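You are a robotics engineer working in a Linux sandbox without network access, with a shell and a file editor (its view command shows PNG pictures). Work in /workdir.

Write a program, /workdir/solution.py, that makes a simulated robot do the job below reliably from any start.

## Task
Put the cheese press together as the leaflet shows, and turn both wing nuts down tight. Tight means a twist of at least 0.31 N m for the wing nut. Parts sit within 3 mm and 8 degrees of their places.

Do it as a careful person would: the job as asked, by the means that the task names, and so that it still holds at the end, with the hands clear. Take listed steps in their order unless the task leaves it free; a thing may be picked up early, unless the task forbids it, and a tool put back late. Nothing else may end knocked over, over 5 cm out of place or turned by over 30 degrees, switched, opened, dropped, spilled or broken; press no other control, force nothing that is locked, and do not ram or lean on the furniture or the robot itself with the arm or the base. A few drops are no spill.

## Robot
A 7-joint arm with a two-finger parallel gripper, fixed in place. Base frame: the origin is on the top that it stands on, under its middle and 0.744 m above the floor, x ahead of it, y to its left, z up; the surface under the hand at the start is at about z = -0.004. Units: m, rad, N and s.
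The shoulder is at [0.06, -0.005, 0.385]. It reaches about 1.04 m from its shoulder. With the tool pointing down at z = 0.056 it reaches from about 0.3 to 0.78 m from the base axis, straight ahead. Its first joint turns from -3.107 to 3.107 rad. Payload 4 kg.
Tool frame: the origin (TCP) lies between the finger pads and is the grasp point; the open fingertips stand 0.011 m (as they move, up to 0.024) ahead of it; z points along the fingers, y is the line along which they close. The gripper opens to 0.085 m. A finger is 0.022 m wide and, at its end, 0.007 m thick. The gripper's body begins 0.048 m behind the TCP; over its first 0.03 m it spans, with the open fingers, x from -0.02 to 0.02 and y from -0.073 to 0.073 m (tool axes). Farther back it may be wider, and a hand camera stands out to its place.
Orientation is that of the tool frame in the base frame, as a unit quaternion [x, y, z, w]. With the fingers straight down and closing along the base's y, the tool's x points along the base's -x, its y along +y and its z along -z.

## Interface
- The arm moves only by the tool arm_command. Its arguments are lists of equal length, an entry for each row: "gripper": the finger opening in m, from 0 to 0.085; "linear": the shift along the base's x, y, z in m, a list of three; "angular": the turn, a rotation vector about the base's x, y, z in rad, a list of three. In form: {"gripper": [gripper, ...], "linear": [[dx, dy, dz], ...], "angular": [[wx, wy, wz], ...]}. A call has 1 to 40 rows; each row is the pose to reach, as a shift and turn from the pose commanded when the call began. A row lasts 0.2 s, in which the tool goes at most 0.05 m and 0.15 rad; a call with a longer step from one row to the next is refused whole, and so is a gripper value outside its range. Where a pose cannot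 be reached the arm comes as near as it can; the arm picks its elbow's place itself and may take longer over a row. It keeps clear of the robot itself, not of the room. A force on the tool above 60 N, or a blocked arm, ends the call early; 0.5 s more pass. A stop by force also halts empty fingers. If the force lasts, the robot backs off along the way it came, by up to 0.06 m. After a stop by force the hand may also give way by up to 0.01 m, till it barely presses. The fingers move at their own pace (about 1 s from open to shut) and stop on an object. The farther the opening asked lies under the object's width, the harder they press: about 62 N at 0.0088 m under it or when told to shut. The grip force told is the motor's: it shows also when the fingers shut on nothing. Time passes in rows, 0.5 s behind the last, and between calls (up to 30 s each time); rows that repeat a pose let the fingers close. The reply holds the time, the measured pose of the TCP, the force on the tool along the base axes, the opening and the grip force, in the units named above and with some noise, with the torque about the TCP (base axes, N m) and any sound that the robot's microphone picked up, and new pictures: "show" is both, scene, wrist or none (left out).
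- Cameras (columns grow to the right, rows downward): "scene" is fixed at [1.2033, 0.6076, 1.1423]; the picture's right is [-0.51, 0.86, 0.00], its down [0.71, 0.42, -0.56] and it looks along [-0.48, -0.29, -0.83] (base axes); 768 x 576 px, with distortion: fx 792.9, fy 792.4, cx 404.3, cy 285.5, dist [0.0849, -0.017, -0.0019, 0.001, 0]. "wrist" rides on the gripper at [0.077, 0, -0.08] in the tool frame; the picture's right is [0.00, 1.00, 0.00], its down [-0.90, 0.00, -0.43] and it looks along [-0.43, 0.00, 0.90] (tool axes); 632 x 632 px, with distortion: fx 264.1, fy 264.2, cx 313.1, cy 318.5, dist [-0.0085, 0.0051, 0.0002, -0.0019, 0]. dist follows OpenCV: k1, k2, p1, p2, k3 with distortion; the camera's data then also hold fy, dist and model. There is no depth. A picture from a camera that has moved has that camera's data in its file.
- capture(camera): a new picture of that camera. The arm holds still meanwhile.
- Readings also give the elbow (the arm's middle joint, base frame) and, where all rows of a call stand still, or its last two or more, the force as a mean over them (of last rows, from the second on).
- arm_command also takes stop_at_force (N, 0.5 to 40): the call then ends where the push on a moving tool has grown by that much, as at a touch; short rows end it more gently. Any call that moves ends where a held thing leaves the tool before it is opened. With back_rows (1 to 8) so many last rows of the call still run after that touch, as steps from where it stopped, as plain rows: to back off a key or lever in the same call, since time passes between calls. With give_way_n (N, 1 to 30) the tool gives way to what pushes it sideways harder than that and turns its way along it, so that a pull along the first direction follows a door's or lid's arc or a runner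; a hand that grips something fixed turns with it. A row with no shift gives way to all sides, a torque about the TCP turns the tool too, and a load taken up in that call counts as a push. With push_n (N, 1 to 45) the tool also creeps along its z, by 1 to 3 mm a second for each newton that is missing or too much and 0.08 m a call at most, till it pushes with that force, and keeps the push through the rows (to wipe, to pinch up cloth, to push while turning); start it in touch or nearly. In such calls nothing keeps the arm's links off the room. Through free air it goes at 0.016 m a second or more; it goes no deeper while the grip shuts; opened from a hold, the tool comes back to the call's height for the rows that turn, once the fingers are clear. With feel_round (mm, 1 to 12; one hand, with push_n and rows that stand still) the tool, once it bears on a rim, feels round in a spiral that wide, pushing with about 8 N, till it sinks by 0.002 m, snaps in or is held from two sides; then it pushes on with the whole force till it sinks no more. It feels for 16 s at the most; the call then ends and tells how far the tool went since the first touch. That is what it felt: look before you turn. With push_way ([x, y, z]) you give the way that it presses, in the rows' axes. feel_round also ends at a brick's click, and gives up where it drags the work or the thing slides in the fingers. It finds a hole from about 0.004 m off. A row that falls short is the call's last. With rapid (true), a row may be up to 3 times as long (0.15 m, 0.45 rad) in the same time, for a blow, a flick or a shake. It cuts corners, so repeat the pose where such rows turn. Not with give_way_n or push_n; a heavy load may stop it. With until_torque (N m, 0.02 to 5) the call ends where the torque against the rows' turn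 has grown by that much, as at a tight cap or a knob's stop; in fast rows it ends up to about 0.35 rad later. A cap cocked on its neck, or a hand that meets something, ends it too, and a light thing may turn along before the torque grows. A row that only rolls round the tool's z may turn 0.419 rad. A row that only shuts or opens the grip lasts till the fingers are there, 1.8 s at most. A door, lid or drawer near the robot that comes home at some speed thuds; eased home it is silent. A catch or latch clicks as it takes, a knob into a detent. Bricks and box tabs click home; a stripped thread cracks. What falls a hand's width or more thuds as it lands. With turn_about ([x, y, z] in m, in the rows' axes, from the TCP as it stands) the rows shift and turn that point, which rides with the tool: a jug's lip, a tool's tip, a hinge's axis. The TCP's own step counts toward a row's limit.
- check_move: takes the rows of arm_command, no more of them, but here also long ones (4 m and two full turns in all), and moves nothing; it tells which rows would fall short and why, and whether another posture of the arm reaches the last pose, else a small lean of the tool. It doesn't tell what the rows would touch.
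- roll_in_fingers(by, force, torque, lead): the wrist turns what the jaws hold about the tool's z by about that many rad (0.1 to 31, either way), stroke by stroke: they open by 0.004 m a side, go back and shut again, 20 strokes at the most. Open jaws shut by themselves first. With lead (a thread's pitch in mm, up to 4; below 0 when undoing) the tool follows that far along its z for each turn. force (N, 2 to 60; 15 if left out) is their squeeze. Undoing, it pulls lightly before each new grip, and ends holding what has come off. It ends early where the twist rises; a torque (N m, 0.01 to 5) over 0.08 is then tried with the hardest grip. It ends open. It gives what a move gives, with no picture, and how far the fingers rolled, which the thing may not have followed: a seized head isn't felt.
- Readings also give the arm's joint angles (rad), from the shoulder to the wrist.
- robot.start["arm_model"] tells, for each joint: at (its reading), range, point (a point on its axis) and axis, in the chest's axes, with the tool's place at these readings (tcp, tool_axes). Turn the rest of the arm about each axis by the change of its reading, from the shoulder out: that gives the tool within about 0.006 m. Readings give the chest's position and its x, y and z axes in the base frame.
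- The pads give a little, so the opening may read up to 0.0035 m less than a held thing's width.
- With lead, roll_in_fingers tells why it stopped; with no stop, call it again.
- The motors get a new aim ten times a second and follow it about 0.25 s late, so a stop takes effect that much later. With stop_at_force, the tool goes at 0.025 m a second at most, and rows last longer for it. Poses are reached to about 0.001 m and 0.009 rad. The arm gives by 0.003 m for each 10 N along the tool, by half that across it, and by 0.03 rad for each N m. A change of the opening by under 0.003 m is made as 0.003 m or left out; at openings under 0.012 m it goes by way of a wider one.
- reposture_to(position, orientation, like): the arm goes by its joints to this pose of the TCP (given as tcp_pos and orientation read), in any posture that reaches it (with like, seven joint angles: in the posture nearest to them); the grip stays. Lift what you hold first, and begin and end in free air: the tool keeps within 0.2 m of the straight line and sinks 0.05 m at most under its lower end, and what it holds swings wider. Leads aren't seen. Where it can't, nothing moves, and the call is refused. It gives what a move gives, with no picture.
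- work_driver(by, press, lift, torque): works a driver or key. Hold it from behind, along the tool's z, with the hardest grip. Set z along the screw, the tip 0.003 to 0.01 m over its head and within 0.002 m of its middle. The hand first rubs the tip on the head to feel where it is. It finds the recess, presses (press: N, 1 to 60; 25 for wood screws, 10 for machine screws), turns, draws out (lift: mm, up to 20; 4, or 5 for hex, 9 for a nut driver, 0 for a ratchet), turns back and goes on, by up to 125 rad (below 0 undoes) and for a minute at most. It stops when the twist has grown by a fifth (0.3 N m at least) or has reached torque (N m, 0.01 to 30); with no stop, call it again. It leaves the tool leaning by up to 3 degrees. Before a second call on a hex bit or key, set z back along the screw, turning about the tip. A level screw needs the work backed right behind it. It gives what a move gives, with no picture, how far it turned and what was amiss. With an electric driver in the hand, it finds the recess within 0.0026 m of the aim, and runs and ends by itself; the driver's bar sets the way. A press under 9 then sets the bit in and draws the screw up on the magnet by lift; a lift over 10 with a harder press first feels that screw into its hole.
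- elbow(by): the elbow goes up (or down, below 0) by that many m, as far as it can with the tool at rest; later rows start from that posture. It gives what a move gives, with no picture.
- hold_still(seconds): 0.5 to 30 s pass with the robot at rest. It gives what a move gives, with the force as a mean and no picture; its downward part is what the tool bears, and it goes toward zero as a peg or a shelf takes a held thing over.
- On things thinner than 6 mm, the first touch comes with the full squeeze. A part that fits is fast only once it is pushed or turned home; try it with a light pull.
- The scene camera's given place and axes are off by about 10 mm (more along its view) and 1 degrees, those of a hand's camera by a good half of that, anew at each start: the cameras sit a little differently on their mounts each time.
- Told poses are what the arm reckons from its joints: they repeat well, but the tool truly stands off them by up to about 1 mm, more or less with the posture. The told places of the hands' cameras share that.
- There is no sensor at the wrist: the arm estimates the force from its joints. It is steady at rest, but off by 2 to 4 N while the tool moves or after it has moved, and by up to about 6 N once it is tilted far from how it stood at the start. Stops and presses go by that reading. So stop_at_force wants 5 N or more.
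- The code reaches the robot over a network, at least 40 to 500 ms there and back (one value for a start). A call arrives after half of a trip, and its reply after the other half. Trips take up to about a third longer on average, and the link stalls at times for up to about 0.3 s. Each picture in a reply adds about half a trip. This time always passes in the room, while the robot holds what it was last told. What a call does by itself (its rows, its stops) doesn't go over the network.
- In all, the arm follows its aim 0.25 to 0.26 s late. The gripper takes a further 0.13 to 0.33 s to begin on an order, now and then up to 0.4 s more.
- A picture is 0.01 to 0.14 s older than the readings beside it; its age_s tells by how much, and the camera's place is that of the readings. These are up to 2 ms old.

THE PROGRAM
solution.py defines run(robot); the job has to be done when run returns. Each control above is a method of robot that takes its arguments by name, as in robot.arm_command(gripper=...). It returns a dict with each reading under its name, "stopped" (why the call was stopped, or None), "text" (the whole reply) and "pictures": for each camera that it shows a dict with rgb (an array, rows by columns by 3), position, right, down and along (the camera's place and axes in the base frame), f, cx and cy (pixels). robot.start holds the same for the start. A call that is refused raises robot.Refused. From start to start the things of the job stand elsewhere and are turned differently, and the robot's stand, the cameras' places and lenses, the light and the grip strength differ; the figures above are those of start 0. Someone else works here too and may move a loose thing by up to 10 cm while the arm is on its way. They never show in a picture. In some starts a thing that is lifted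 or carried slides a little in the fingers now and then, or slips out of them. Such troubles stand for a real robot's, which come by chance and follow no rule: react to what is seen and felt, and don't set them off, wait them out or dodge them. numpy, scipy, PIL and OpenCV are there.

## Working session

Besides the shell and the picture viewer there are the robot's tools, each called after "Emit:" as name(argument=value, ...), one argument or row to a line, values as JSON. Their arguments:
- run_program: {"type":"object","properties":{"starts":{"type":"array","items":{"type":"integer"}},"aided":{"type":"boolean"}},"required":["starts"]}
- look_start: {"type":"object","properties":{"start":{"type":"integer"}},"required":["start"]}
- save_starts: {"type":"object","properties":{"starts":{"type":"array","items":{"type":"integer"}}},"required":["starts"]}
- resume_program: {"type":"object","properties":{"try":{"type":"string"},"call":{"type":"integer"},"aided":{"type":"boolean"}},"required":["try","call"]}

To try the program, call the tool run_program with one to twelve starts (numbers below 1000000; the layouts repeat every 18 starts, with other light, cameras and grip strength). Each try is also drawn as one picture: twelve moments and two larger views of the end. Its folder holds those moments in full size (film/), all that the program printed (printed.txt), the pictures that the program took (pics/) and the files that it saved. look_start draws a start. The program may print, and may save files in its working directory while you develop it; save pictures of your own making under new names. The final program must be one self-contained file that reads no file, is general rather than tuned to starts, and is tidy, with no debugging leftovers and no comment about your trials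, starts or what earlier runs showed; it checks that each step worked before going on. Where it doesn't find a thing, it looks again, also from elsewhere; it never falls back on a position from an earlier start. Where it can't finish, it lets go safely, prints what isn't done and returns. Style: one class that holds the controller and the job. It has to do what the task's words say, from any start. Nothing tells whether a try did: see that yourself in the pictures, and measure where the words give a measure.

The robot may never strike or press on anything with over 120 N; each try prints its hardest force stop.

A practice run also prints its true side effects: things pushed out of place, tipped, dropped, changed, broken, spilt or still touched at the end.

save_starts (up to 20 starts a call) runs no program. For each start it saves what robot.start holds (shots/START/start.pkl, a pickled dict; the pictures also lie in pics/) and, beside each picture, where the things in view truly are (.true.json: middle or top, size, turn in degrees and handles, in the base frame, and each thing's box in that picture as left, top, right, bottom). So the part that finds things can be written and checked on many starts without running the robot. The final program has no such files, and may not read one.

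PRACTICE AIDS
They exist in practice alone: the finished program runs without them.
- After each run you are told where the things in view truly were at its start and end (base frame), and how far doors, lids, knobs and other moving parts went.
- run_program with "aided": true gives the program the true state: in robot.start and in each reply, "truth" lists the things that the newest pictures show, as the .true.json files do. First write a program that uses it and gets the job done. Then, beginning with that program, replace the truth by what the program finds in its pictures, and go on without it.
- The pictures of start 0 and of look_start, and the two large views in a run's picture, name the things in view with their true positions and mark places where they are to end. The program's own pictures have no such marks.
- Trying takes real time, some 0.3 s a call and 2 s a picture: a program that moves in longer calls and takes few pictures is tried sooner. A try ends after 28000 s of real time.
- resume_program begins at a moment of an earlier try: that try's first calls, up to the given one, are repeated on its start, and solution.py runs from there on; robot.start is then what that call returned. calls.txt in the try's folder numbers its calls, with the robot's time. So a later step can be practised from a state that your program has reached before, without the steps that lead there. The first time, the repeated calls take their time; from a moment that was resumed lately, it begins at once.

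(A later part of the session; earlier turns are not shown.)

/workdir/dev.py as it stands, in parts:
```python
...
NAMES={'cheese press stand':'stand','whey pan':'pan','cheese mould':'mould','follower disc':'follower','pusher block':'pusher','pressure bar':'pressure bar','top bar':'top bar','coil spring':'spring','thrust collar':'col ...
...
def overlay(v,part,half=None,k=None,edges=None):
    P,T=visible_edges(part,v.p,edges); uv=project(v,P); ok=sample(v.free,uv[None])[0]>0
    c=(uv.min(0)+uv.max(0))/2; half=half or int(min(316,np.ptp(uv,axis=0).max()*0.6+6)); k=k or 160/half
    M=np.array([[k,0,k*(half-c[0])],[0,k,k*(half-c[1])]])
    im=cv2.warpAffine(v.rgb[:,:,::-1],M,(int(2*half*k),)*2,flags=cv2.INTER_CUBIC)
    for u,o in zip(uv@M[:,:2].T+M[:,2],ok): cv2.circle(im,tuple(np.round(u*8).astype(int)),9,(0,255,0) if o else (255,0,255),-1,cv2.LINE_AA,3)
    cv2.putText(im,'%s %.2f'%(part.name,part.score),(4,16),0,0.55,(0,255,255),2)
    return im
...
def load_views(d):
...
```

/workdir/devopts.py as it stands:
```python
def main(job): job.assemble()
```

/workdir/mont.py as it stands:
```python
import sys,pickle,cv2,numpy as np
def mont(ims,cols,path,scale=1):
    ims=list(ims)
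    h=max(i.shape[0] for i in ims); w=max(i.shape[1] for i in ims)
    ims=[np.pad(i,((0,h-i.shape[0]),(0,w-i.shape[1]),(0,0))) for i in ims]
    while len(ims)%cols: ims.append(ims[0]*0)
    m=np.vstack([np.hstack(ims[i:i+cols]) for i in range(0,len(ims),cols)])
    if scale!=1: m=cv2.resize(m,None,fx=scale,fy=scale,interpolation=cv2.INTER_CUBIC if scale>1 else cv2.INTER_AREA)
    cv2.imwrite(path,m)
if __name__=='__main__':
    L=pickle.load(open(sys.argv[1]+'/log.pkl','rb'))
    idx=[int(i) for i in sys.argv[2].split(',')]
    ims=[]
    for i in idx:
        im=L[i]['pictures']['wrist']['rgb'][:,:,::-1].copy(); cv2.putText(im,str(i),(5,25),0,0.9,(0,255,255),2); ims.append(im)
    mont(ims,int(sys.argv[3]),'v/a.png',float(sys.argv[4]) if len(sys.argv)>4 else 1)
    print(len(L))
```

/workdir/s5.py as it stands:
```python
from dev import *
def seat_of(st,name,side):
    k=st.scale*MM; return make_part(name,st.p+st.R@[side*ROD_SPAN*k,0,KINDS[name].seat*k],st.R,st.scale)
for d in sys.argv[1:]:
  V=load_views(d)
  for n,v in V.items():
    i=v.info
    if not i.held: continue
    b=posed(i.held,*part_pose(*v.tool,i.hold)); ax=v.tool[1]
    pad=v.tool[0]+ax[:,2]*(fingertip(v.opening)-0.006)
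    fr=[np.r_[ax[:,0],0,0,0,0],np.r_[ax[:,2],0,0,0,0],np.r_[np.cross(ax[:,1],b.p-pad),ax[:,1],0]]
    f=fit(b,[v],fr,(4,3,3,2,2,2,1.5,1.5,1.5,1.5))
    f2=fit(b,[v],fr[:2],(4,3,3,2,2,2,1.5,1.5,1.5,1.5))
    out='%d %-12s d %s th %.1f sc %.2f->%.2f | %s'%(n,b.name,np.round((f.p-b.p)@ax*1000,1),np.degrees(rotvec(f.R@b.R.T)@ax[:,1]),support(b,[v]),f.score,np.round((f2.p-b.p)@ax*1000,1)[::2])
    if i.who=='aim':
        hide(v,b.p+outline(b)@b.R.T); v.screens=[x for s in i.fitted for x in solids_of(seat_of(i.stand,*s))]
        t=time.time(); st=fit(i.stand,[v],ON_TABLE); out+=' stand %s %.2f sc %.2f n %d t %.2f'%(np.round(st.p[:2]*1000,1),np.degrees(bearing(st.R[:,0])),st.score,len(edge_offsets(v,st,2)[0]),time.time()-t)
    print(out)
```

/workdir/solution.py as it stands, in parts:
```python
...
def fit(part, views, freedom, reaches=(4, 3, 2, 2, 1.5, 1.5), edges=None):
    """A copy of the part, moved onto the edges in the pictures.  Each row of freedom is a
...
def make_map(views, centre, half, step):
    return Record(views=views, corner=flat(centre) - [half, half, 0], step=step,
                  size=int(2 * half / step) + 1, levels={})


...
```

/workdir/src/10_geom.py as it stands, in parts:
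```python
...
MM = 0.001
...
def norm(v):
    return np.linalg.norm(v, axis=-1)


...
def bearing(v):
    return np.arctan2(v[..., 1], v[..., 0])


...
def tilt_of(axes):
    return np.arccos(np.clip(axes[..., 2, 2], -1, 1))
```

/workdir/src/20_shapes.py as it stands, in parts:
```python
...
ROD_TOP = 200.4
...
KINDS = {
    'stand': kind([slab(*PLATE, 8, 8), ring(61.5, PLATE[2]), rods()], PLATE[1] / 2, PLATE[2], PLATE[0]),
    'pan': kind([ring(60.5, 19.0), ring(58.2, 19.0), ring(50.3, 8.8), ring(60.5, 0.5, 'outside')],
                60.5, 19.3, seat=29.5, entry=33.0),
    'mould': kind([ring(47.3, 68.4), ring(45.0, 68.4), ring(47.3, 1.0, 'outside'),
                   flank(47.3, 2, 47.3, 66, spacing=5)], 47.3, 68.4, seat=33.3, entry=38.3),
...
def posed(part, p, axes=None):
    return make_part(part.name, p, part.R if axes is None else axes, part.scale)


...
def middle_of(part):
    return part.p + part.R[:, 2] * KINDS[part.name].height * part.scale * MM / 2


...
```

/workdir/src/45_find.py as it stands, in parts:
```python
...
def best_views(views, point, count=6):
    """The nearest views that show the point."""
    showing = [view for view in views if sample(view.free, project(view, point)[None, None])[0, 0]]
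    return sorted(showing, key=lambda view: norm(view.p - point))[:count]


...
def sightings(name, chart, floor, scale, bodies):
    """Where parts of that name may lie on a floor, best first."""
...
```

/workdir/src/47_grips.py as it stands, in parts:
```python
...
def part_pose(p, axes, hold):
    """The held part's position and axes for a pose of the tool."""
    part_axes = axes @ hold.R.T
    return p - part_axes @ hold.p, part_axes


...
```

View /workdir/runs/024_start1/film.png

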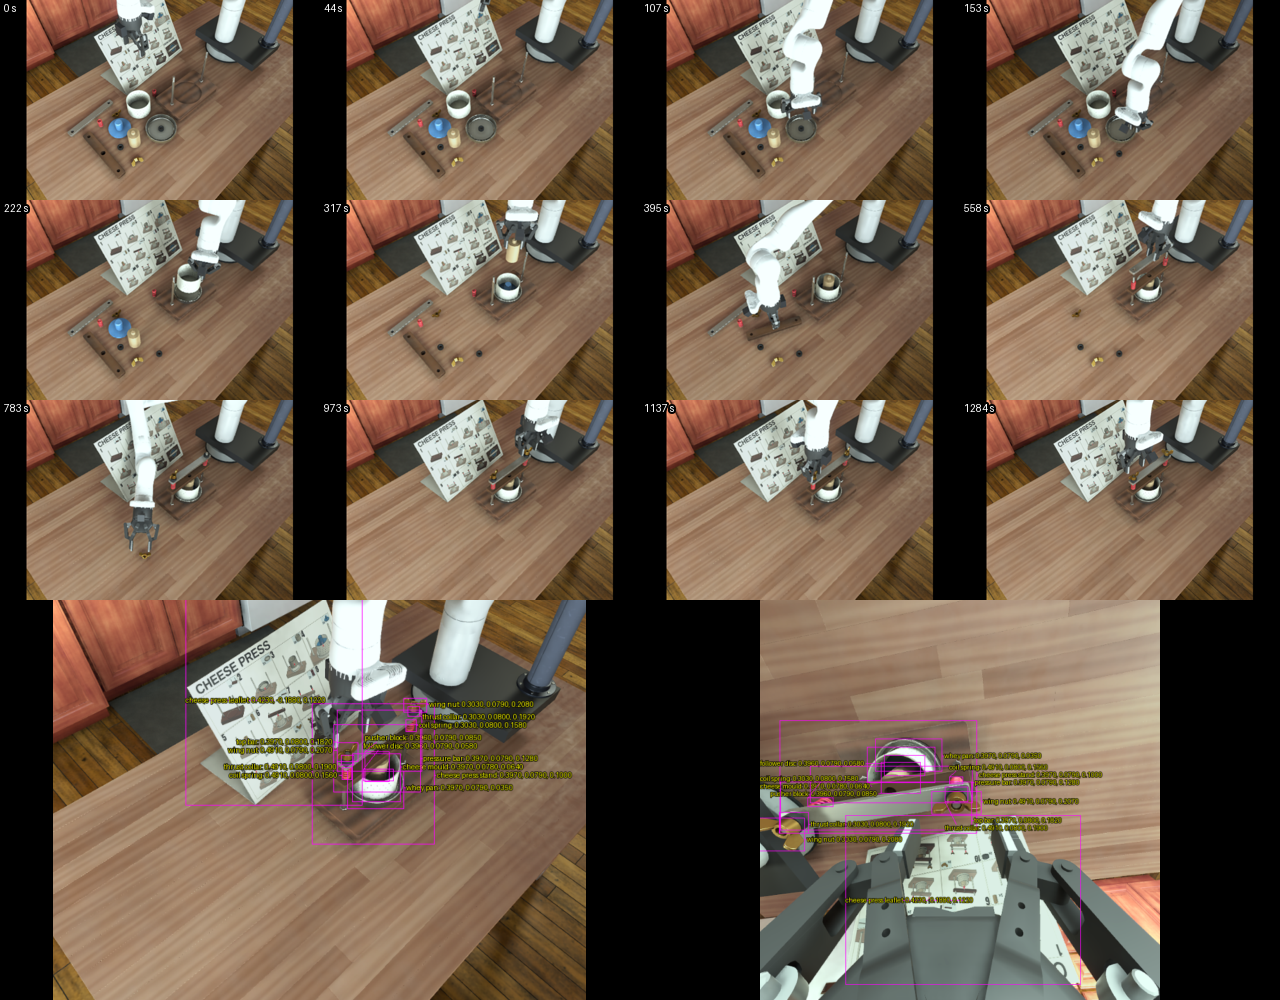

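```bash
cd /workdir && awk '$1>=364 && $1<=400' runs/024_start1/dev_calls.txt | cut -c1-175; for s in 3 4 5; do echo "--- $s"; grep -v "aim\|straddle\|found\|=====" runs/024_start$s/printed.txt | cut -c1-130 | awk '/stroke True/{n++} n<1' | grep -v "held w\|SURVEY" | head -60; done
```

```text
364 arm_command 2 {} t 729.7 [0.7568, 0.1699, 0.0169] F [0.61, 0.09, 0.75] T [-0.22, 0.13, -0.31] w 0.0459 79.4 q [ 0.26  1.47  0.14  0.43 -0.14  1.25  1.15]  
366 arm_command 3 {} t 731.3 [0.7568, 0.1697, 0.0363] F [0.7, -0.2, -0.1] T [-0.14, 0.17, -0.23] w 0.0459 79.4 q [ 0.26  1.44  0.14  0.44 -0.14  1.26  1.15]  
367 arm_command 30 {} t 738.0 [0.7224, 0.1662, 0.048] F [1.3, -0.3, -0.2] T [-0.04, 0.06, 0.02] w 0.0459 79.0 q [ 0.42  1.32  0.57  0.78 -0.6   1.16 -1.7 ]  
368 arm_command 8 {} t 740.3 [0.7147, 0.1646, 0.0476] F [1.86, -0.6, -0.26] T [-0.14, 0.24, -0.14] w 0.0459 78.9 q [ 0.47  1.32  0.69  0.83 -0.73  1.17 -2.29]  
369 arm_command 22 {'stop_at_force': 7} t 745.0 [0.7149, 0.1643, 0.0165] F [0.8, -0.2, 0.1] T [-0.06, 0.2, -0.32] w 0.0459 79.4 q [ 0.46  1.37  0.67  0.82 -0.74  1.13 -2.29] s
370 arm_command 2 {} t 746.5 [0.7149, 0.1643, 0.0164] F [0.84, -0.07, -0.15] T [-0.06, 0.18, -0.32] w 0.0564 0.0 q [ 0.46  1.37  0.67  0.82 -0.74  1.13 -2.29]  
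371 arm_command 3 {} t 747.8 [0.7137, 0.1642, 0.0767] F [0.7, 0.5, -0.7] T [-0.16, 0.06, -0.1] w 0.0568 0.0 q [ 0.47  1.27  0.68  0.85 -0.71  1.2  -2.29]  
372 arm_command 2 {} t 748.9 [0.7139, 0.1642, 0.0762] F [0.74, 0.51, -0.32] T [-0.2, 0.04, -0.1] w 0.0568 0.1 q [ 0.47  1.28  0.68  0.84 -0.71  1.2  -2.29]  
373 arm_command 23 {} t 754.2 [0.7035, 0.1636, 0.1221] F [0.86, -1.62, -0.08] T [0.16, 0.04, -0.23] w 0.0853 0.0 q [ 0.39  1.04  0.33  1.12 -0.36  0.9  -0.58]  
375 arm_command 21 {} t 759.4 [0.7034, 0.1639, 0.1223] F [0.33, 0.76, -0.21] T [-0.08, -0.18, -0.08] w 0.0853 0.2 q [ 0.23  1.03 -0.03  1.12  0.03  0.86  0.78]  
377 arm_command 18 {} t 765.4 [0.6759, 0.1232, 0.0372] F [0.7, -2.6, -0.7] T [0.15, -0.05, 0.25] w 0.0564 0.0 q [-0.85  1.78 -1.05  1.72  0.44 -0.19  1.37]  {'the upper arm le
378 arm_command 2 {} t 766.5 [0.6758, 0.123, 0.0369] F [0.66, -2.57, -1.07] T [0.19, -0.12, 0.25] w 0.0564 0.0 q [-0.85  1.78 -1.05  1.72  0.44 -0.19  1.37]  {'the upper arm l
380 arm_command 1 {} t 767.7 [0.6905, 0.1316, 0.0313] F [0.4, -3.8, -1.2] T [0.18, -0.21, 0.24] w 0.0564 0.1 q [-0.81  1.79 -1.06  1.68  0.44 -0.19  1.36]  {'the upper arm lea
381 arm_command 2 {} t 768.8 [0.6905, 0.1317, 0.0311] F [0.4, -3.81, -1.23] T [0.19, -0.22, 0.24] w 0.0564 0.0 q [-0.81  1.79 -1.06  1.68  0.44 -0.19  1.36]  {'the upper arm l
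382 arm_command 1 {} t 769.7 [0.689, 0.1335, 0.0305] F [0.6, -3.8, -1.1] T [0.22, -0.28, 0.12] w 0.0564 0.0 q [-0.81  1.79 -1.05  1.68  0.43 -0.2   1.36]  {'the upper arm lean
383 arm_command 2 {} t 770.8 [0.6889, 0.1338, 0.0305] F [0.63, -3.82, -1.06] T [0.22, -0.28, 0.12] w 0.0564 0.1 q [-0.81  1.79 -1.05  1.68  0.43 -0.2   1.36]  {'the upper arm 
384 arm_command 1 {} t 771.7 [0.6889, 0.134, 0.03] F [0.6, -3.9, -1.2] T [0.21, -0.33, 0.13] w 0.0564 0.1 q [-0.81  1.79 -1.05  1.68  0.43 -0.2   1.36]  {'the upper arm leant 
385 arm_command 2 {} t 772.8 [0.6887, 0.1342, 0.0298] F [0.65, -4.03, -1.2] T [0.2, -0.33, 0.15] w 0.0564 0.1 q [-0.81  1.79 -1.05  1.68  0.43 -0.21  1.36]  {'the upper arm le
386 arm_command 11 {'stop_at_force': 7} t 776.6 [0.7139, 0.141, 0.0374] F [-0.7, -2.6, -2.7] T [0.44, -0.43, 0.03] w 0.0564 0.0 q [-0.75  1.77 -1.07  1.62  0.42 -0.19  1.34] s
387 arm_command 22 {'stop_at_force': 7} t 782.6 [0.7177, 0.14, 0.0363] F [-1.0, -2.1, -2.3] T [0.22, -0.56, -0.03] w 0.0564 0.0 q [-0.75  1.77 -1.07  1.61  0.44 -0.2   1.33] s
388 arm_command 2 {} t 783.7 [0.7177, 0.1399, 0.0362] F [-0.97, -2.06, -2.32] T [0.21, -0.56, -0.03] w 0.0564 0.1 q [-0.75  1.77 -1.07  1.61  0.44 -0.19  1.33]  {'hardest pres
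389 arm_command 30 {'stop_at_force': 12} t 790.4 [0.7171, 0.1398, 0.1855] F [0.9, -3.3, -1.6] T [0.21, -0.37, 0.3] w 0.0564 0.1 q [-0.74  1.39 -1.08  1.78  0.26 -0.2   1.17]  
390 arm_command 10 {'stop_at_force': 12} t 793.0 [0.7175, 0.1399, 0.2357] F [-0.1, -3.8, -2.3] T [0.12, -0.55, 0.3] w 0.0564 0.0 q [-0.74  1.27 -1.1   1.79  0.21 -0.15  1.12] 
391 arm_command 6 {} t 794.9 [0.7177, 0.1399, 0.3703] F [-0.5, -1.9, -2.0] T [0.22, -0.64, 0.06] w 0.0853 0.1 q [-0.78  0.99 -1.19  1.74  0.1   0.05  0.97]  {'hardest press of
392 reposture_to 0 {'position': [0.53, 0.1, 0.33], 'like': [0.20963984587421253, 0.5, 0, 1.45, 0, 1.2, 0], 'orientation': [0.9945114199909509, 0.10462808183075072, 0.0, 0.0]} 
393 arm_command 13 {} t 802.9 [0.3495, -0.1576, 0.3295] F [0.7, -0.2, -0.5] T [-0.04, 0.0, -0.11] w 0.0853 0.1 q [-0.18 -0.06  0.3   2.24  0.04  0.66 -0.05]  {'hardest press o
395 arm_command 11 {} t 806.3 [0.3839, 0.0656, 0.3309] F [1.1, -1.4, -1.1] T [0.06, 0.01, -0.11] w 0.0853 0.1 q [ 0.15 -0.04 -0.04  2.22 -0.    0.67  0.01]  {'hardest press of
396 arm_command 2 {} t 807.4 [0.3839, 0.0654, 0.3306] F [1.12, -1.38, -1.0] T [0.07, -0.01, -0.11] w 0.0853 0.0 q [ 0.15 -0.04 -0.04  2.22 -0.    0.67  0.01]  {'hardest press 
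398 arm_command 11 {} t 810.6 [0.2655, 0.2588, 0.3301] F [1.3, -0.6, -1.0] T [-0.07, 0.06, 0.05] w 0.0853 0.1 q [ 0.48 -0.04 -0.39  2.21 -0.03  0.67  0.04]  {'hardest press of
400 arm_command 10 {} t 813.7 [0.4207, 0.5043, 0.3299] F [1.1, -0.9, -0.2] T [-0.14, -0.03, -0.01] w 0.0853 0.1 q [ 0.75  0.62 -0.35  1.33  0.27  0.93 -0.18]  {'hardest press 
--- 3
[31] mount [-1.3 -4.4 -0.9 -3.5 -7.8  0.8] table -0.0075 scale 1.030 stand [391.8  76.9   9.5] yaw 0 tilt 0 sc 0.61 leaflet True s
[39]   pick direct True lean 0 skew 0 yaw 30 p [ 0.   0.  25.5]
[50]   set down collar [400.  -75.   -3.1] yaw -23 tilt 0 sc 0.00
[64]   pick direct True lean 0 skew 0 yaw 15 p [-15.8  59.   35. ]
[80]   lowered: off [ 0.3  0.5 -0.3]
[83]   seated True sc 0.67 [-0.1  1.   0. ] (err [-0.4 -0.4  0.8] yaw 106 tilt 0)
[87]   pick direct True lean 0 skew 0 yaw 0 p [ 0.  47.5 71.5]
[103]   lowered: off [1.  0.5 0.1]
[107]   seated True sc 0.61 [-1.1  0.3  0. ] (err [ 0.4 -0.5  1. ] yaw 31 tilt 0)
[111]   pick direct True lean 0 skew 0 yaw -15 p [ 0.   0.  54.5]
[127]   lowered: off [ 0.2  0.3 -0.3]
[130]   seated True sc 0.65 [ 0.1 -0.1  0. ] (err [-0.4  0.7  0.8] yaw -120 tilt 0)
[134]   pick direct True lean 0 skew 0 yaw 0 p [ 0.   0.  73.2]
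[151]   lowered: off [-0.7  0.4  0.2]
[154]   seated True sc 0.72 [-0.2  0.7  0. ] (err [ 0.8 -0.3  0.9] yaw -44 tilt 0)
[159]   pick direct False lean 0 skew 4 yaw 90 p [-41.2   1.   25.3]
[170]   set down pressure bar [650.  -25.    1.4] yaw 22 tilt 0 sc 0.00
[179]   pick direct True lean 0 skew 0 yaw 22 p [ 0.   0.  24.7]
[196]   lowered: off [ 0.9 -0.1 -0.5]
[199]   seated True sc 0.51 [ 0.6 -0.3  0. ] (err [-0.4  0.8  0.8] yaw 0 tilt 0)
[203]   pick direct True lean 0 skew 0 yaw -15 p [ 0.   0.  40.7]
[220]   lowered: off [ 0.1 -0.1 -2.7]
[224]   seated True sc 0.40 [2.6 0.2 0. ] (err [-0.5  0.1  1.4] yaw -119 tilt 0)
[228]   pick direct True lean 0 skew 0 yaw -75 p [ 0.   0.  40.7]
[245]   lowered: off [-0.1 -0.3 -2.8]
[248]   seated True sc 0.55 [2.7 0.8 0. ] (err [-0.3  0.2  1.4] yaw 21 tilt 0)
[252]   pick direct True lean 0 skew 0 yaw 8 p [ 0.   0.  25.3]
[268]   lowered: off [-0.1  0.6 -1.1]
[271]   seated True sc 0.64 [0.  0.5 0. ] (err [ 0.1 -0.5  1.9] yaw 0 tilt 0)
[276]   pick direct True lean 0 skew 0 yaw -30 p [ 0.   0.  25.5]
[293]   lowered: off [ 0.5  0.3 -2.5]
[296]   seated True sc 0.57 [ 1.1 -0.4  0. ] (err [-0.1  0.2  1.2] yaw 99 tilt 0)
[300]   pick direct True lean 0 skew 0 yaw 15 p [ 0.   0.  25.5]
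[318]   lowered: off [-0.5  0.2 -2.3]
[321]   seated True sc 0.58 [ 1.3 -0.2  0. ] (err [-1.3  0.2  1.2] yaw 75 tilt 0)
[325]   pick direct False lean 0 skew 0 yaw -76 p [ 0.  15.2  9.1]
[336]   set down nut [715.6 153.9   0. ] yaw -113 tilt 119 sc 0.00
[345]   pick direct True lean 65 skew 0 yaw -21 p [ 0.  18.6 20.3]
[354]   set down nut [598.9  72.4   6. ] yaw -23 tilt 14 sc 0.00
[364]   pick direct True lean 0 skew 0 yaw 68 p [ 0.   0.  26.8]
[387]   seated True sc 0.58 [-0.  -0.6  0. ] (err [-0.2  0.7  0.8] yaw -169 tilt 0)
[392]   pick direct True lean 0 skew 0 yaw 90 p [ 0.   0.  26.8]
[416]   seated True sc 0.57 [ 0.  -0.9  0. ] (err [0.1 0.4 0.6] yaw 18 tilt 0)
--- 4
[31] mount [ 4.4 -2.2  0.9 -1.4  4.4 -1.4] table -0.0030 scale 1.022 stand [312.9 208.9  13.8] yaw 39 tilt 0 sc 0.62 leaflet True 
[41]   pick direct True lean 0 skew 0 yaw 75 p [ 0.   0.  25.5]
[50]   set down collar [425.  500.    1.3] yaw 22 tilt 0 sc 0.00
[62]   pick direct True lean 0 skew 0 yaw 45 p [-42.9  42.9  34.9]
[78]   lowered: off [0.  0.3 0.4]
[81]   seated True sc 0.65 [-0.5  1.   0. ] (err [ 0.7 -1.4  1. ] yaw -132 tilt 0)
[86]   pick direct True lean 0 skew 0 yaw 30 p [-23.6  40.9  71.2]
[102]   lowered: off [-0.2  0.4  0.1]
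[105]   seated True sc 0.59 [-1.   0.4  0. ] (err [ 0.8 -0.5 -0. ] yaw 77 tilt 0)
[109]   pick direct True lean 0 skew 0 yaw -15 p [ 0.   0.  54.2]
[127]   lowered: off [0.4 0.  0.1]
[131]   seated True sc 0.61 [ 0.4 -0.6  0. ] (err [-0.2  0.6  0.8] yaw -43 tilt 0)
[135]   pick direct True lean 0 skew 0 yaw 45 p [ 0.   0.  72.9]
[152]   lowered: off [-0.1  0.1  0.1]
[155]   seated True sc 0.68 [-0.  -0.1  0. ] (err [-0.1 -0.2  0.7] yaw -103 tilt 0)
[159]   pick direct False lean 0 skew 9 yaw 131 p [76.7  2.7 27.1]
[173]   set down pressure bar [375.  425.    5.8] yaw 0 tilt 0 sc 0.00
[181]   pick direct True lean 0 skew 0 yaw 0 p [ 0.   0.  24.7]
[200]   lowered: off [ 0.9  0.7 -0.5]
[203]   seated True sc 0.48 [0.9 0.8 0. ] (err [-0.4 -0.4  1.3] yaw -141 tilt 0)
[207]   pick direct True lean 0 skew 0 yaw 60 p [ 0.   0.  40.5]
[222]   lowered: off [ 0.   0.3 -2.5]
[225]   seated True sc 0.44 [1.3 1.6 0. ] (err [0.2 0.1 1.6] yaw -37 tilt 0)
[229]   pick direct True lean 0 skew 0 yaw 15 p [ 0.   0.  40.5]
[244]   lowered: off [-0.   0.2 -2.6]
[247]   seated True sc 0.58 [1.6 2.1 0. ] (err [-0.  -0.8  1.6] yaw 39 tilt 0)
[251]   pick direct True lean 8 skew 0 yaw 55 p [-2.9  0.  26.6]
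[268]   lowered: off [ 0.2  0.6 -1.2]
[271]   seated True sc 0.58 [-0.4 -0.2  0. ] (err [0.8 0.4 1. ] yaw 39 tilt 0)
[275]   pick direct True lean 0 skew 0 yaw 60 p [ 0.   0.  25.5]
[293]   lowered: off [ 0.5  0.3 -2.4]
[296]   seated True sc 0.55 [0.5 0.4 0. ] (err [ 0.4 -0.   1.1] yaw 164 tilt 0)
[300]   pick direct True lean 0 skew 0 yaw 45 p [ 0.   0.  25.5]
[316]   lowered: off [ 0.3  0.1 -2.6]
[319]   seated True sc 0.59 [0.9 0.4 0. ] (err [0.2 0.1 1.1] yaw -113 tilt 0)
[323]   pick direct True lean 0 skew 0 yaw -51 p [ 0.   0.  26.8]
[347]   seated False sc 0.26 [0.5 0.3 0. ] (err [-0.   0.1  4.5] yaw -142 tilt 0)
Trouble: the nut is not seen on its seat
[347] RECOVER t 752.1
[370]   seated True sc 0.39 [0.4 0.7 0. ] (err [-0.   0.1  4.5] yaw -142 tilt 0)
[374]   pick direct True lean 0 skew 0 yaw -51 p [ 0.   0.  26.8]
[397]   seated True sc 0.55 [ 0.2 -0.4  0. ] (err [-0.4  0.5  1.1] yaw 40 tilt 0)
--- 5
[31] mount [-1.3  0.1 -0.3 -0.1 -5.5  1.1] table -0.0044 scale 0.977 stand [414.7  27.8  11.8] yaw 175 tilt 0 sc 0.55 leaflet True
[39]   pick direct True lean 0 skew 0 yaw -15 p [ 0.   0.  25.5]
[49]   set down collar [ 500.  -125.    -0.2] yaw 0 tilt 0 sc 0.00
[61]   pick direct True lean 0 skew 0 yaw 30 p [-29.   50.2  34.4]
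[80]   lowered: off [0.4 0.  1.4]
[84]   seated True sc 0.67 [0.2 1.4 0. ] (err [ 0.4 -0.9  0.9] yaw 158 tilt 0)
[88]   pick direct True lean 0 skew 0 yaw 0 p [ 0.  45.1 69.1]
[99]    ! {'heard': 'thud'}
[99]    ! STOP stopped in row 8: the held thing left the tool; the commanded pose is now the measured one
Trouble: the mould slipped out of the fingers
[99] RECOVER t 213.8
[121]   pick direct True lean 0 skew 0 yaw 0 p [ 0.  45.1 69.1]
[139]   lowered: off [-0.5  0.1  0.1]
[142]   seated True sc 0.59 [-0.8  1.   0. ] (err [ 0.4 -1.1  0.6] yaw 24 tilt 0)
[146]   pick direct True lean 0 skew 0 yaw 0 p [ 0.  0. 53.]
Trouble: the follower is no longer where it was
[148] RECOVER t 305.4
[171]   pick direct True lean 0 skew 0 yaw -15 p [ 0.  0. 53.]
[187]   lowered: off [ 0.1  0.2 -0. ]
[190]   seated True sc 0.61 [-0.1  0.4  0. ] (err [0.3 0.3 0.6] yaw -130 tilt 0)
[194]   pick direct True lean 0 skew 0 yaw -15 p [ 0.   0.  70.9]
[210]   lowered: off [-0.1 -0.5 -1. ]
[213]   seated True sc 0.72 [0.7 1.  0. ] (err [-0.6 -0.5  0.3] yaw -94 tilt 0)
[217]   pick direct False lean 0 skew 9 yaw 86 p [ 0.   2.7 27.1]
[228]   set down pressure bar [700.  100.    4.1] yaw 22 tilt 0 sc 0.00
[236]   pick direct True lean 0 skew 0 yaw 22 p [ 0.   0.  24.9]
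[256]   lowered: off [-0.1 -0.4 -0.2]
[259]   seated True sc 0.49 [ 0.3 -0.1  0. ] (err [0.1 0.6 1.1] yaw -5 tilt 0)
[264]   pick direct True lean 0 skew 0 yaw -30 p [ 0.   0.  39.8]
[281]   lowered: off [ 0.3  0.4 -3.1]
[284]   seated True sc 0.68 [2. 1. 0.] (err [-0.4 -0.   2.2] yaw -180 tilt 0)
[288]   pick direct True lean 0 skew 0 yaw 60 p [ 0.   0.  39.8]
[304]   lowered: off [ 0.6  0.3 -3.1]
[307]   seated True sc 0.50 [2.  0.7 0. ] (err [-0.5 -0.1  1.2] yaw 100 tilt 0)
[311]   pick direct True lean 16 skew 0 yaw -4 p [ 3.  -0.  27.5]
[331]   lowered: off [ 0.6 -0.2 -1. ]
[334]   seated True sc 0.68 [1.  0.4 0. ] (err [-1.   0.4  1.4] yaw -5 tilt 0)
[338]   pick direct True lean 0 skew 0 yaw -15 p [ 0.   0.  25.5]
[354]   lowered: off [ 0.1  0.2 -2.7]
[357]   seated True sc 0.57 [0.7 0.1 0. ] (err [-0.4 -0.   1.2] yaw 96 tilt 0)
[361]   pick direct True lean 0 skew 0 yaw 45 p [ 0.   0.  25.5]
[379]   lowered: off [ 0.3  0.  -1.9]
[382]   seated True sc 0.58 [ 1.  -0.5  0. ] (err [-0.5  0.2  1.2] yaw -39 tilt 0)
[387]   pick direct True lean 0 skew 0 yaw 87 p [ 0.   0.  26.9]
[400]    ! {'heard': 'thud'}
[400]    ! STOP stopped in row 14: the held thing left the tool; the commanded pose is now the measured one
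Trouble: the nut slipped out of the fingers
[400] RECOVER t 787.7
[422]   seated False sc 0.22 [1.7 0.  0. ] (err [-262.3  -53.8  193.4] yaw -89 tilt 97)
[431]   pick direct True lean 0 skew 0 yaw -100 p [ 0.   0.  26.9]
[455]   seated True sc 0.57 [ 0.6 -1.5  0. ] (err [0.3 0.2 3.3] yaw 8 tilt 0)
Trouble: the nut is not in sight
[513] RECOVER t 1020.7
Trouble: the nut is not in sight
[592] RECOVER t 1169.4
Trouble: the nut is not in sight
[673] RECOVER t 1320.3
Trouble: the nut is not in sight
[754] RECOVER t 1470.9
Trouble: the nut is not in sight
```

```bash
cd /workdir && awk '($1>=92 && $1<=101) || ($1>=395 && $1<=402) || ($1>=142 && $1<=150)' runs/024_start5/dev_calls.txt | cut -c1-150; cat > s7.py <<'EOF'
from dev import *
# true in-hand poses, and moves of loose things
for d in sys.argv[1:]:
    print('==',d); V=pickle.load(open(f'runs/{d}/views.pkl','rb'))
    for r in V:
        if r['held']:
            p,R=r['tool']; part=posed(r['held'],*part_pose(p,R,r['hold']))
            T=[o for o in r['truth'] if NAMES[o['name']]==part.name]
            if not T: continue
            o=min(T,key=lambda o:norm(middle_of(part)-o['centre']))
            e=(np.array(o['centre'])-middle_of(part))@R*1000
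            if r['who']=='pick_up': e0=e; t0=o['tilt']; y0=o['yaw']-np.degrees(bearing(part.R[:,0]))
            else:
                dy=(o['yaw']-np.degrees(bearing(part.R[:,0]))-y0+180)%360-180
                if norm(e-e0)>1.6 or o['tilt']>1 or abs(dy)>2: print(r['n'],r['who'],part.name,'at grip',np.round(e0,1),'now',np.round(e,1),'tilt',t0,o['tilt'],'dyaw %.0f'%dy)
EOF
python3 s7.py 024_start1 024_start3 024_start4 024_start5
```

```text
92 arm_command 1 {} t 203.6 [0.5972, -0.0285, 0.0955] F [-0.4, -0.1, 0.5] T [0.09, -0.03, 0.07] w 0.0164 0.1 q [-0.04  0.91  0.03  1.52 -0.03  0.71  0
93 arm_command 1 {} t 204.5 [0.5971, -0.0286, 0.0943] F [-0.9, 0.7, 0.7] T [-0.11, -0.1, 0.05] w 0.0164 0.0 q [-0.04  0.91  0.03  1.52 -0.03  0.7   0.
94 arm_command 10 {'stop_at_force': 7} t 207.2 [0.5982, -0.0285, 0.0645] F [-1.1, 1.4, -0.3] T [-0.28, -0.05, 0.17] w 0.0164 0.2 q [-0.04  0.97  0.02 
95 arm_command 1 {} t 208.1 [0.5981, -0.0285, 0.0644] F [-1.11, 1.25, -0.18] T [-0.28, -0.05, 0.19] w 0.0164 0.0 q [-0.04  0.97  0.02  1.51 -0.04  0.6
96 arm_command 2 {} t 209.8 [0.5982, -0.0286, 0.0644] F [-1.05, 0.95, -0.18] T [-0.33, -0.01, 0.19] w 0.004 40.4 q [-0.04  0.97  0.02  1.51 -0.04  0.6
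98 arm_command 3 {} t 211.5 [0.5981, -0.0284, 0.0846] F [0.0, 0.5, -1.5] T [-0.21, 0.13, -0.16] w 0.004 41.1 q [-0.05  0.93  0.02  1.51 -0.04  0.7   0
99 arm_command 16 {} t 213.8 [0.575, -0.0122, 0.2908] F [-0.8, 1.3, -1.8] T [-0.21, -0.16, 0.13] w 0.0 35.3 q [-0.02  0.58  0.01  1.43 -0.01  1.13  0.
100 arm_command 2 {} t 215.4 [0.5749, -0.0119, 0.2909] F [-0.81, 1.47, -0.76] T [-0.23, -0.14, 0.08] w 0.0159 0.1 q [-0.02  0.58  0.01  1.43 -0.01  1.
101 arm_command 4 {} t 216.9 [0.5747, -0.0122, 0.3704] F [0.2, 0.6, 0.5] T [-0.15, 0.07, -0.04] w 0.0853 0.1 q [-0.02  0.52  0.02  1.28 -0.01  1.35  0
143 arm_command 18 {} t 294.8 [0.7139, -0.0734, 0.1389] F [-0.9, 0.1, 0.8] T [-0.13, -0.04, 0.06] w 0.0853 0.1 q [-0.21  1.02 -0.22  1.1   0.22  0.93 
145 arm_command 20 {} t 300.0 [0.713, -0.073, 0.139] F [-0.63, 0.28, 0.7] T [-0.11, 0.03, -0.14] w 0.0853 0.1 q [-0.04  1.    0.17  1.12 -0.18  0.92 -
147 arm_command 15 {} t 305.4 [0.7271, -0.0752, 0.0982] F [-0.9, 0.9, 0.4] T [-0.23, 0.03, -0.07] w 0.0416 0.1 q [-0.13  1.18 -0.03  0.85  0.02  1.12 
149 arm_command 2 {} t 306.8 [0.7271, -0.0752, 0.0985] F [-1.0, 0.82, 0.33] T [-0.2, 0.03, -0.07] w 0.0416 0.0 q [-0.13  1.18 -0.03  0.85  0.02  1.11 
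150 arm_command 25 {'stop_at_force': 12} t 312.5 [0.7267, -0.0755, 0.2211] F [-1.9, 1.4, 0.9] T [-0.21, -0.05, -0.06] w 0.0416 0.1 q [-0.13  1.04 -0.0
395 arm_command 1 {} t 779.6 [0.7288, -0.013, 0.0231] F [-1.47, 1.36, 0.24] T [-0.44, -0.16, 0.02] w 0.0532 0.1 q [-0.14  1.32 -0.36  0.83  0.4   1.04
396 arm_command 2 {} t 781.5 [0.7288, -0.013, 0.0233] F [-1.56, 1.43, 0.51] T [-0.45, -0.11, -0.02] w 0.0428 35.8 q [-0.14  1.32 -0.36  0.83  0.4   1.
398 arm_command 3 {} t 783.1 [0.7292, -0.0133, 0.0437] F [-2.0, 1.3, -0.3] T [-0.46, -0.21, -0.08] w 0.0428 35.8 q [-0.15  1.29 -0.36  0.84  0.4   1.0
399 arm_command 2 {} t 784.2 [0.7291, -0.0132, 0.0433] F [-1.91, 1.4, -0.38] T [-0.45, -0.22, -0.07] w 0.0428 36.1 q [-0.15  1.29 -0.36  0.84  0.4   1
400 arm_command 21 {} t 787.7 [0.5069, 0.0283, 0.2498] F [-1.0, 1.1, 0.8] T [-0.3, 0.06, 0.02] w 0.0332 0.2 q [-0.37  0.6  -0.66  1.73  0.43  0.97  1.
401 arm_command 2 {} t 789.3 [0.5069, 0.0283, 0.2495] F [-0.85, 1.44, 0.5] T [-0.33, 0.13, 0.08] w 0.0532 0.1 q [-0.37  0.6  -0.66  1.72  0.43  0.97  
402 arm_command 5 {} t 791.1 [0.5067, 0.0284, 0.3707] F [-0.6, 1.5, -0.4] T [-0.32, -0.09, -0.1] w 0.0853 0.1 q [-0.42  0.46 -0.73  1.51  0.31  1.3   
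== 024_start1
219 aim spring at grip [ 1.6 -0.4  1.7] now [0.  0.9 1.8] tilt 0 0 dyaw 0
244 aim spring at grip [ 1.  -0.   0.7] now [1.2 0.7 2.3] tilt 0 0 dyaw -0
== 024_start3
== 024_start4
72 aim pan at grip [-0.1 -1.1  0.8] now [-0.1 -0.8  3.5] tilt 0 2 dyaw 0
76 aim pan at grip [-0.1 -1.1  0.8] now [ 0.3 -1.1  3.5] tilt 0 2 dyaw 0Traceback (most recent call last):
  File "/workdir/s7.py", line 8, in <module>
    T=[o for o in r['truth'] if NAMES[o['name']]==part.name]
                                ~~~~~^^^^^^^^^^^
KeyError: 'folded blue shorts'
```

View /workdir/runs/024_start5/film.png

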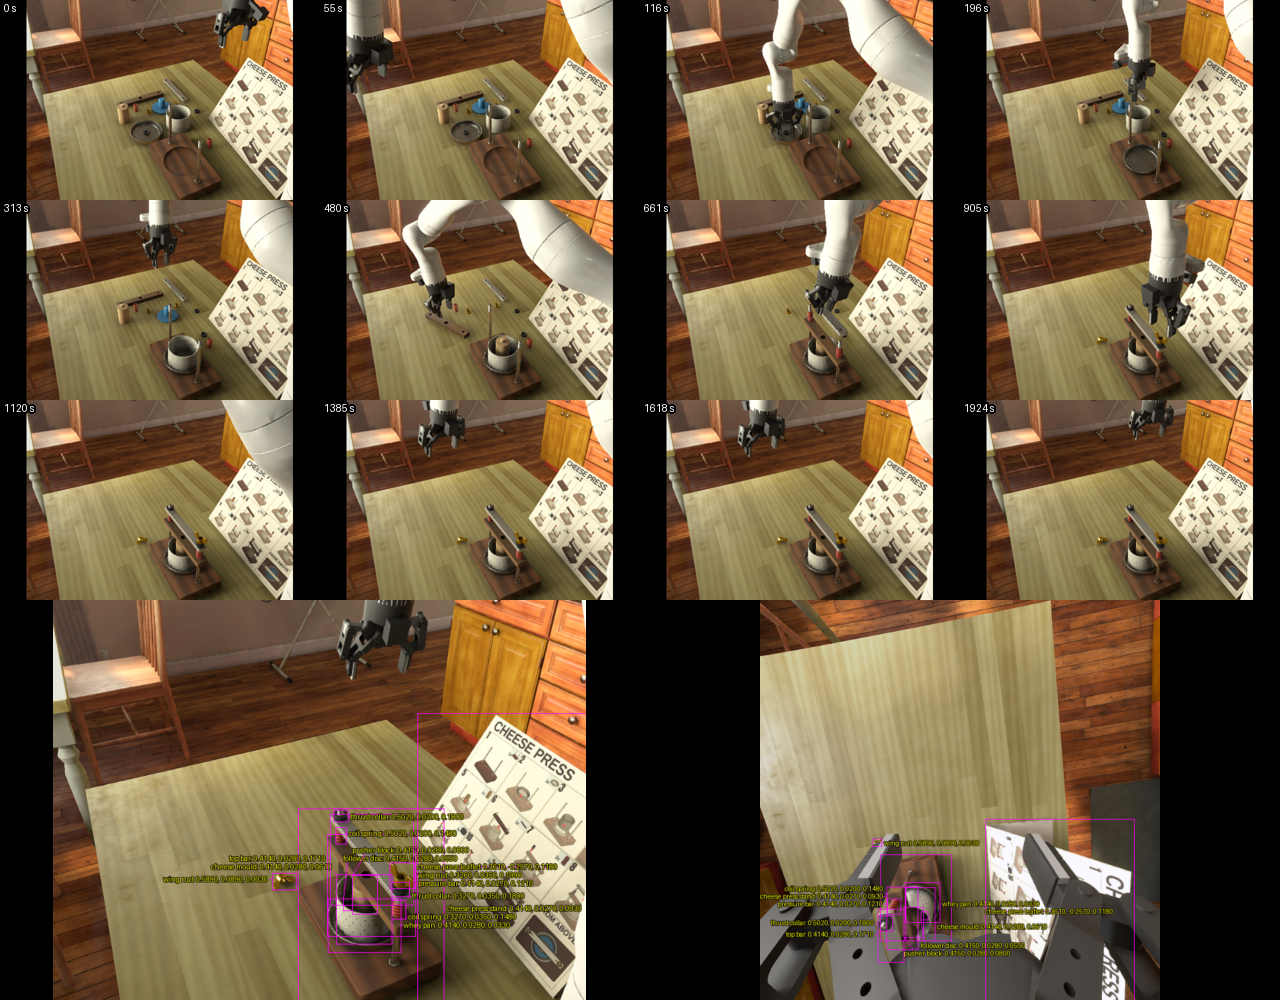

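```bash
cd /workdir && sed -i "s/NAMES\[o\['name'\]\]/NAMES.get(o['name'])/" s7.py devtail.py s5.py && python3 s7.py 024_start4 024_start5; python3 - <<'EOF'
from dev import *
for d in sorted(glob.glob('runs/*/views.pkl')):
    S={}
    for r in pickle.load(open(d,'rb')):
        for o in r['truth']:
            if o['name'] not in NAMES: S[o['name']]=(o['centre'],o.get('size'))
    if S: print(d,S)
for f in sorted(glob.glob('shots/*/pics/*.true.json')):
    T=json.load(open(f)); T=T if isinstance(T,list) else T.get('things',T)
    x=[(o['name'],o['centre']) for o in T if o['name'] not in NAMES]
    if x: print(f,x)
V=pickle.load(open('runs/024_start5/views.pkl','rb'))
last={}
for r in V:
    for o in r['truth']:
        if o['name'] in ('cheese mould','follower disc'):
            k=o['name']; 
            if k not in last or norm(np.array(o['centre'])-last[k])>0.005: print(r['n'],r['who'],k,o['centre'],o['tilt'])
            last[k]=np.array(o['centre'])
EOF
```

```text
== 024_start4
72 aim pan at grip [-0.1 -1.1  0.8] now [-0.1 -0.8  3.5] tilt 0 2 dyaw 0
76 aim pan at grip [-0.1 -1.1  0.8] now [ 0.3 -1.1  3.5] tilt 0 2 dyaw 0
286 aim collar at grip [-0.4 -0.1  0.3] now [-0.2  0.2 -0.1] tilt 0 0 dyaw 27
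290 aim collar at grip [-0.4 -0.1  0.3] now [-0.   0.6 -0.1] tilt 0 0 dyaw 27
311 aim collar at grip [-0.2 -0.1  0.3] now [-0.1 -0.2 -0.2] tilt 0 0 dyaw 10
314 aim collar at grip [-0.2 -0.1  0.3] now [-0.5 -0.3 -0.6] tilt 0 0 dyaw 9
335 aim nut at grip [-0.6  0.2  0.6] now [-0.2  0.   3.4] tilt 0 0 dyaw 0
338 aim nut at grip [-0.6  0.2  0.6] now [-0.1 -0.5  3.1] tilt 0 0 dyaw 0
== 024_start5
78 aim pan at grip [-0.7 -0.4  1.1] now [ 0.2 -0.7  5.8] tilt 0 3 dyaw 3
444 aim nut at grip [-0.1 -0.3  0.7] now [ 0.6 -0.   3.8] tilt 0 0 dyaw -0
447 aim nut at grip [-0.1 -0.3  0.7] now [-0.1 -0.5  3. ] tilt 0 0 dyaw -0
runs/024_start4/views.pkl {'folded blue shorts': ([0.793, 0.304, -0.32], None)}
5 get_bearings cheese mould [0.598, -0.074, 0.028] 0
5 get_bearings follower disc [0.727, -0.075, 0.019] 0
104 look_round cheese mould [0.634, -0.026, 0.028] 0
133 aim cheese mould [0.415, 0.028, 0.253] 0
137 aim cheese mould [0.414, 0.028, 0.073] 0
142 insert cheese mould [0.414, 0.028, 0.061] 0
148 pick_up follower disc [0.667, -0.068, 0.019] 0
182 aim follower disc [0.414, 0.027, 0.244] 0
185 aim follower disc [0.415, 0.027, 0.126] 0
190 insert follower disc [0.414, 0.027, 0.056] 0
```

```bash
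cd /workdir && cat > s8.py <<'EOF'
from dev import *
V=load_views('024_start5')
c=np.array([0.589,0.089,0.003])
vs=[v for n,v in V.items() if n>400 and n<560]
vs=best_views(vs,c,6)
print([(v.info.n,v.info.who) for v in vs])
print([o for o in vs[0].info.truth if o['name']=='wing nut'])
KINDS['nut'].rests=np.radians([0,96.7,119])
ch=make_map(vs[:2],c,0.1,0.002)
S=sightings('nut',ch,vs[0].info.stand.p[2],vs[0].info.stand.scale,[])
for s in S[:5]: print(middle_of(s),np.degrees(tilt_of(s.R)),np.degrees(bearing(s.R[:,0])),s.score)
s=fit(S[0],vs,np.eye(7)[:6],(4,3,3,2,2,2,1.5,1.5)); print(middle_of(s),np.degrees(tilt_of(s.R)),np.degrees(bearing(s.R[:,0])),s.R[2],s.score)
cv2.imwrite('v/a1.png',np.vstack([np.hstack([overlay(v,q) for v in vs[:4]]) for q in (S[0],s)]))
EOF
python3 s8.py
```

```text
[(422, 'inspect'), (420, 'inspect'), (455, 'insert'), (528, 'look_round'), (511, 'look_round'), (548, 'look_round')]
[{'name': 'wing nut', 'centre': [0.703, -0.137, 0.006], 'size': [0.043, 0.018, 0.022], 'yaw': -10.0, 'tilt': 0, 'foot_top_z': [-0.005, 0.017]}, {'name': 'wing nut', 'centre': [0.589, 0.089, 0.003], 'size': [0.043, 0.018, 0.022], 'yaw': -89.0, 'tilt': 97, 'foot_top_z': [-0.008, 0.013]}]
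[0.5889 0.0892 0.0035] 96.7 -89.89648445827865 0.49882826008878856
[0.5887 0.0893 0.0028] 118.99999999999997 -88.5932919902902 0.4279748142057167
[0.5835 0.099  0.0028] 118.99999999999997 -15.028872413454353 0.30641108527251865
[0.5826 0.0791 0.0035] 96.7 -167.9130074638372 0.2900641183122898
[0.583  0.0813 0.0028] 118.99999999999997 -167.34671204231185 0.269559942512757
[0.5889 0.0896 0.0032] 95.77001678554656 -86.32845742639904 [-0.1328  0.986  -0.1005] 0.4297110379041653
```

View /workdir/v/a1.png

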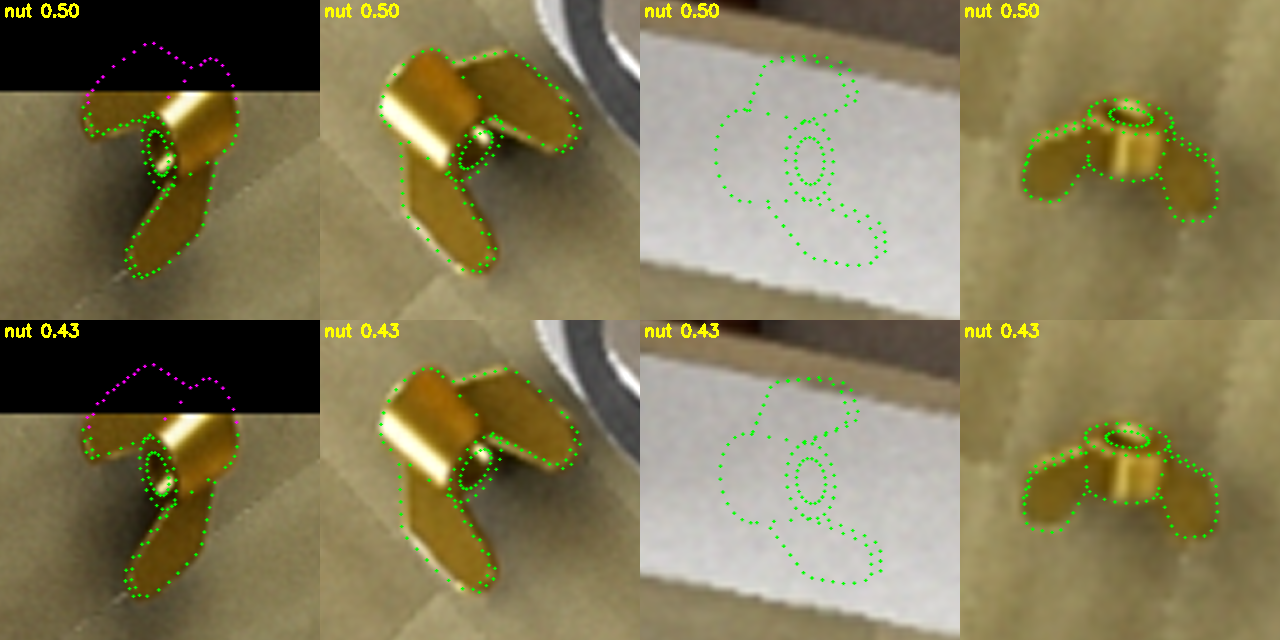

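```bash
cd /workdir && python3 - <<'EOF'
from dev import *
for d in ('024_start1','024_start3','024_start4','023_start10'):
    S=pickle.load(open(f'runs/{d}/states.pkl','rb')); seen=set()
    for n,b in S.items():
        s=pickle.loads(b)
        for side,nut in s['nuts'].items():
            if side not in seen:
                seen.add(side); print(d,n,side,'%.2f'%((nut.part.p[2]+nut.depth-s['table']-ROD_TOP*s['stand'].scale*MM)*1000),nut.hold.p*1000)
EOF
grep -n "tighten\|stroke True" runs/024_start4/printed.txt | head -4; grep -n "stroke True" runs/024_start3/printed.txt | head -2
```

```text
024_start1 353 1 -1.67 [ 0.0002 -0.0674 26.6817]
024_start1 453 -1 0.50 [-0.0003  0.0359 26.8813]
024_start3 387 1 -0.85 [ 0.0012 -0.4378 26.9879]
024_start3 416 -1 -1.02 [ 0.0014  0.3536 27.188 ]
024_start4 347 1 2.06 [ 0.002  -0.3481 26.7443]
024_start4 397 -1 -1.34 [ 0.0002  0.0927 27.1443]
023_start10 428 1 -2.18 [-0.0015 -0.1165 27.3406]
023_start10 456 -1 -0.38 [ 0.0008 -0.0312 27.0432]
112:[465]   stroke True depth 7.35 w 0.0393 0.0 q [ 0.52  0.51 -0.23  1.86  0.16  0.78 -0.05]
114:[471]   stroke True depth 7.36 w 0.0447 39.0 q [ 0.34  0.56 -0.51  1.85  0.35  0.83  0.76]
116:[484]   stroke True depth 7.56 w 0.0356 0.2 q [ 0.48  0.52 -0.28  1.86  0.19  0.79  0.1 ]
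118:[490]   stroke True depth 7.58 w 0.0447 39.7 q [ 0.34  0.56 -0.5   1.85  0.35  0.83  0.75]
116:[488]   stroke True depth 8.23 w 0.0407 0.1 q [ 0.24  0.53  0.09  1.84 -0.06  0.78 -0.56]
118:[494]   stroke True depth 8.24 w 0.0452 34.0 q [ 0.05  0.54 -0.19  1.83  0.14  0.79  0.25]
```

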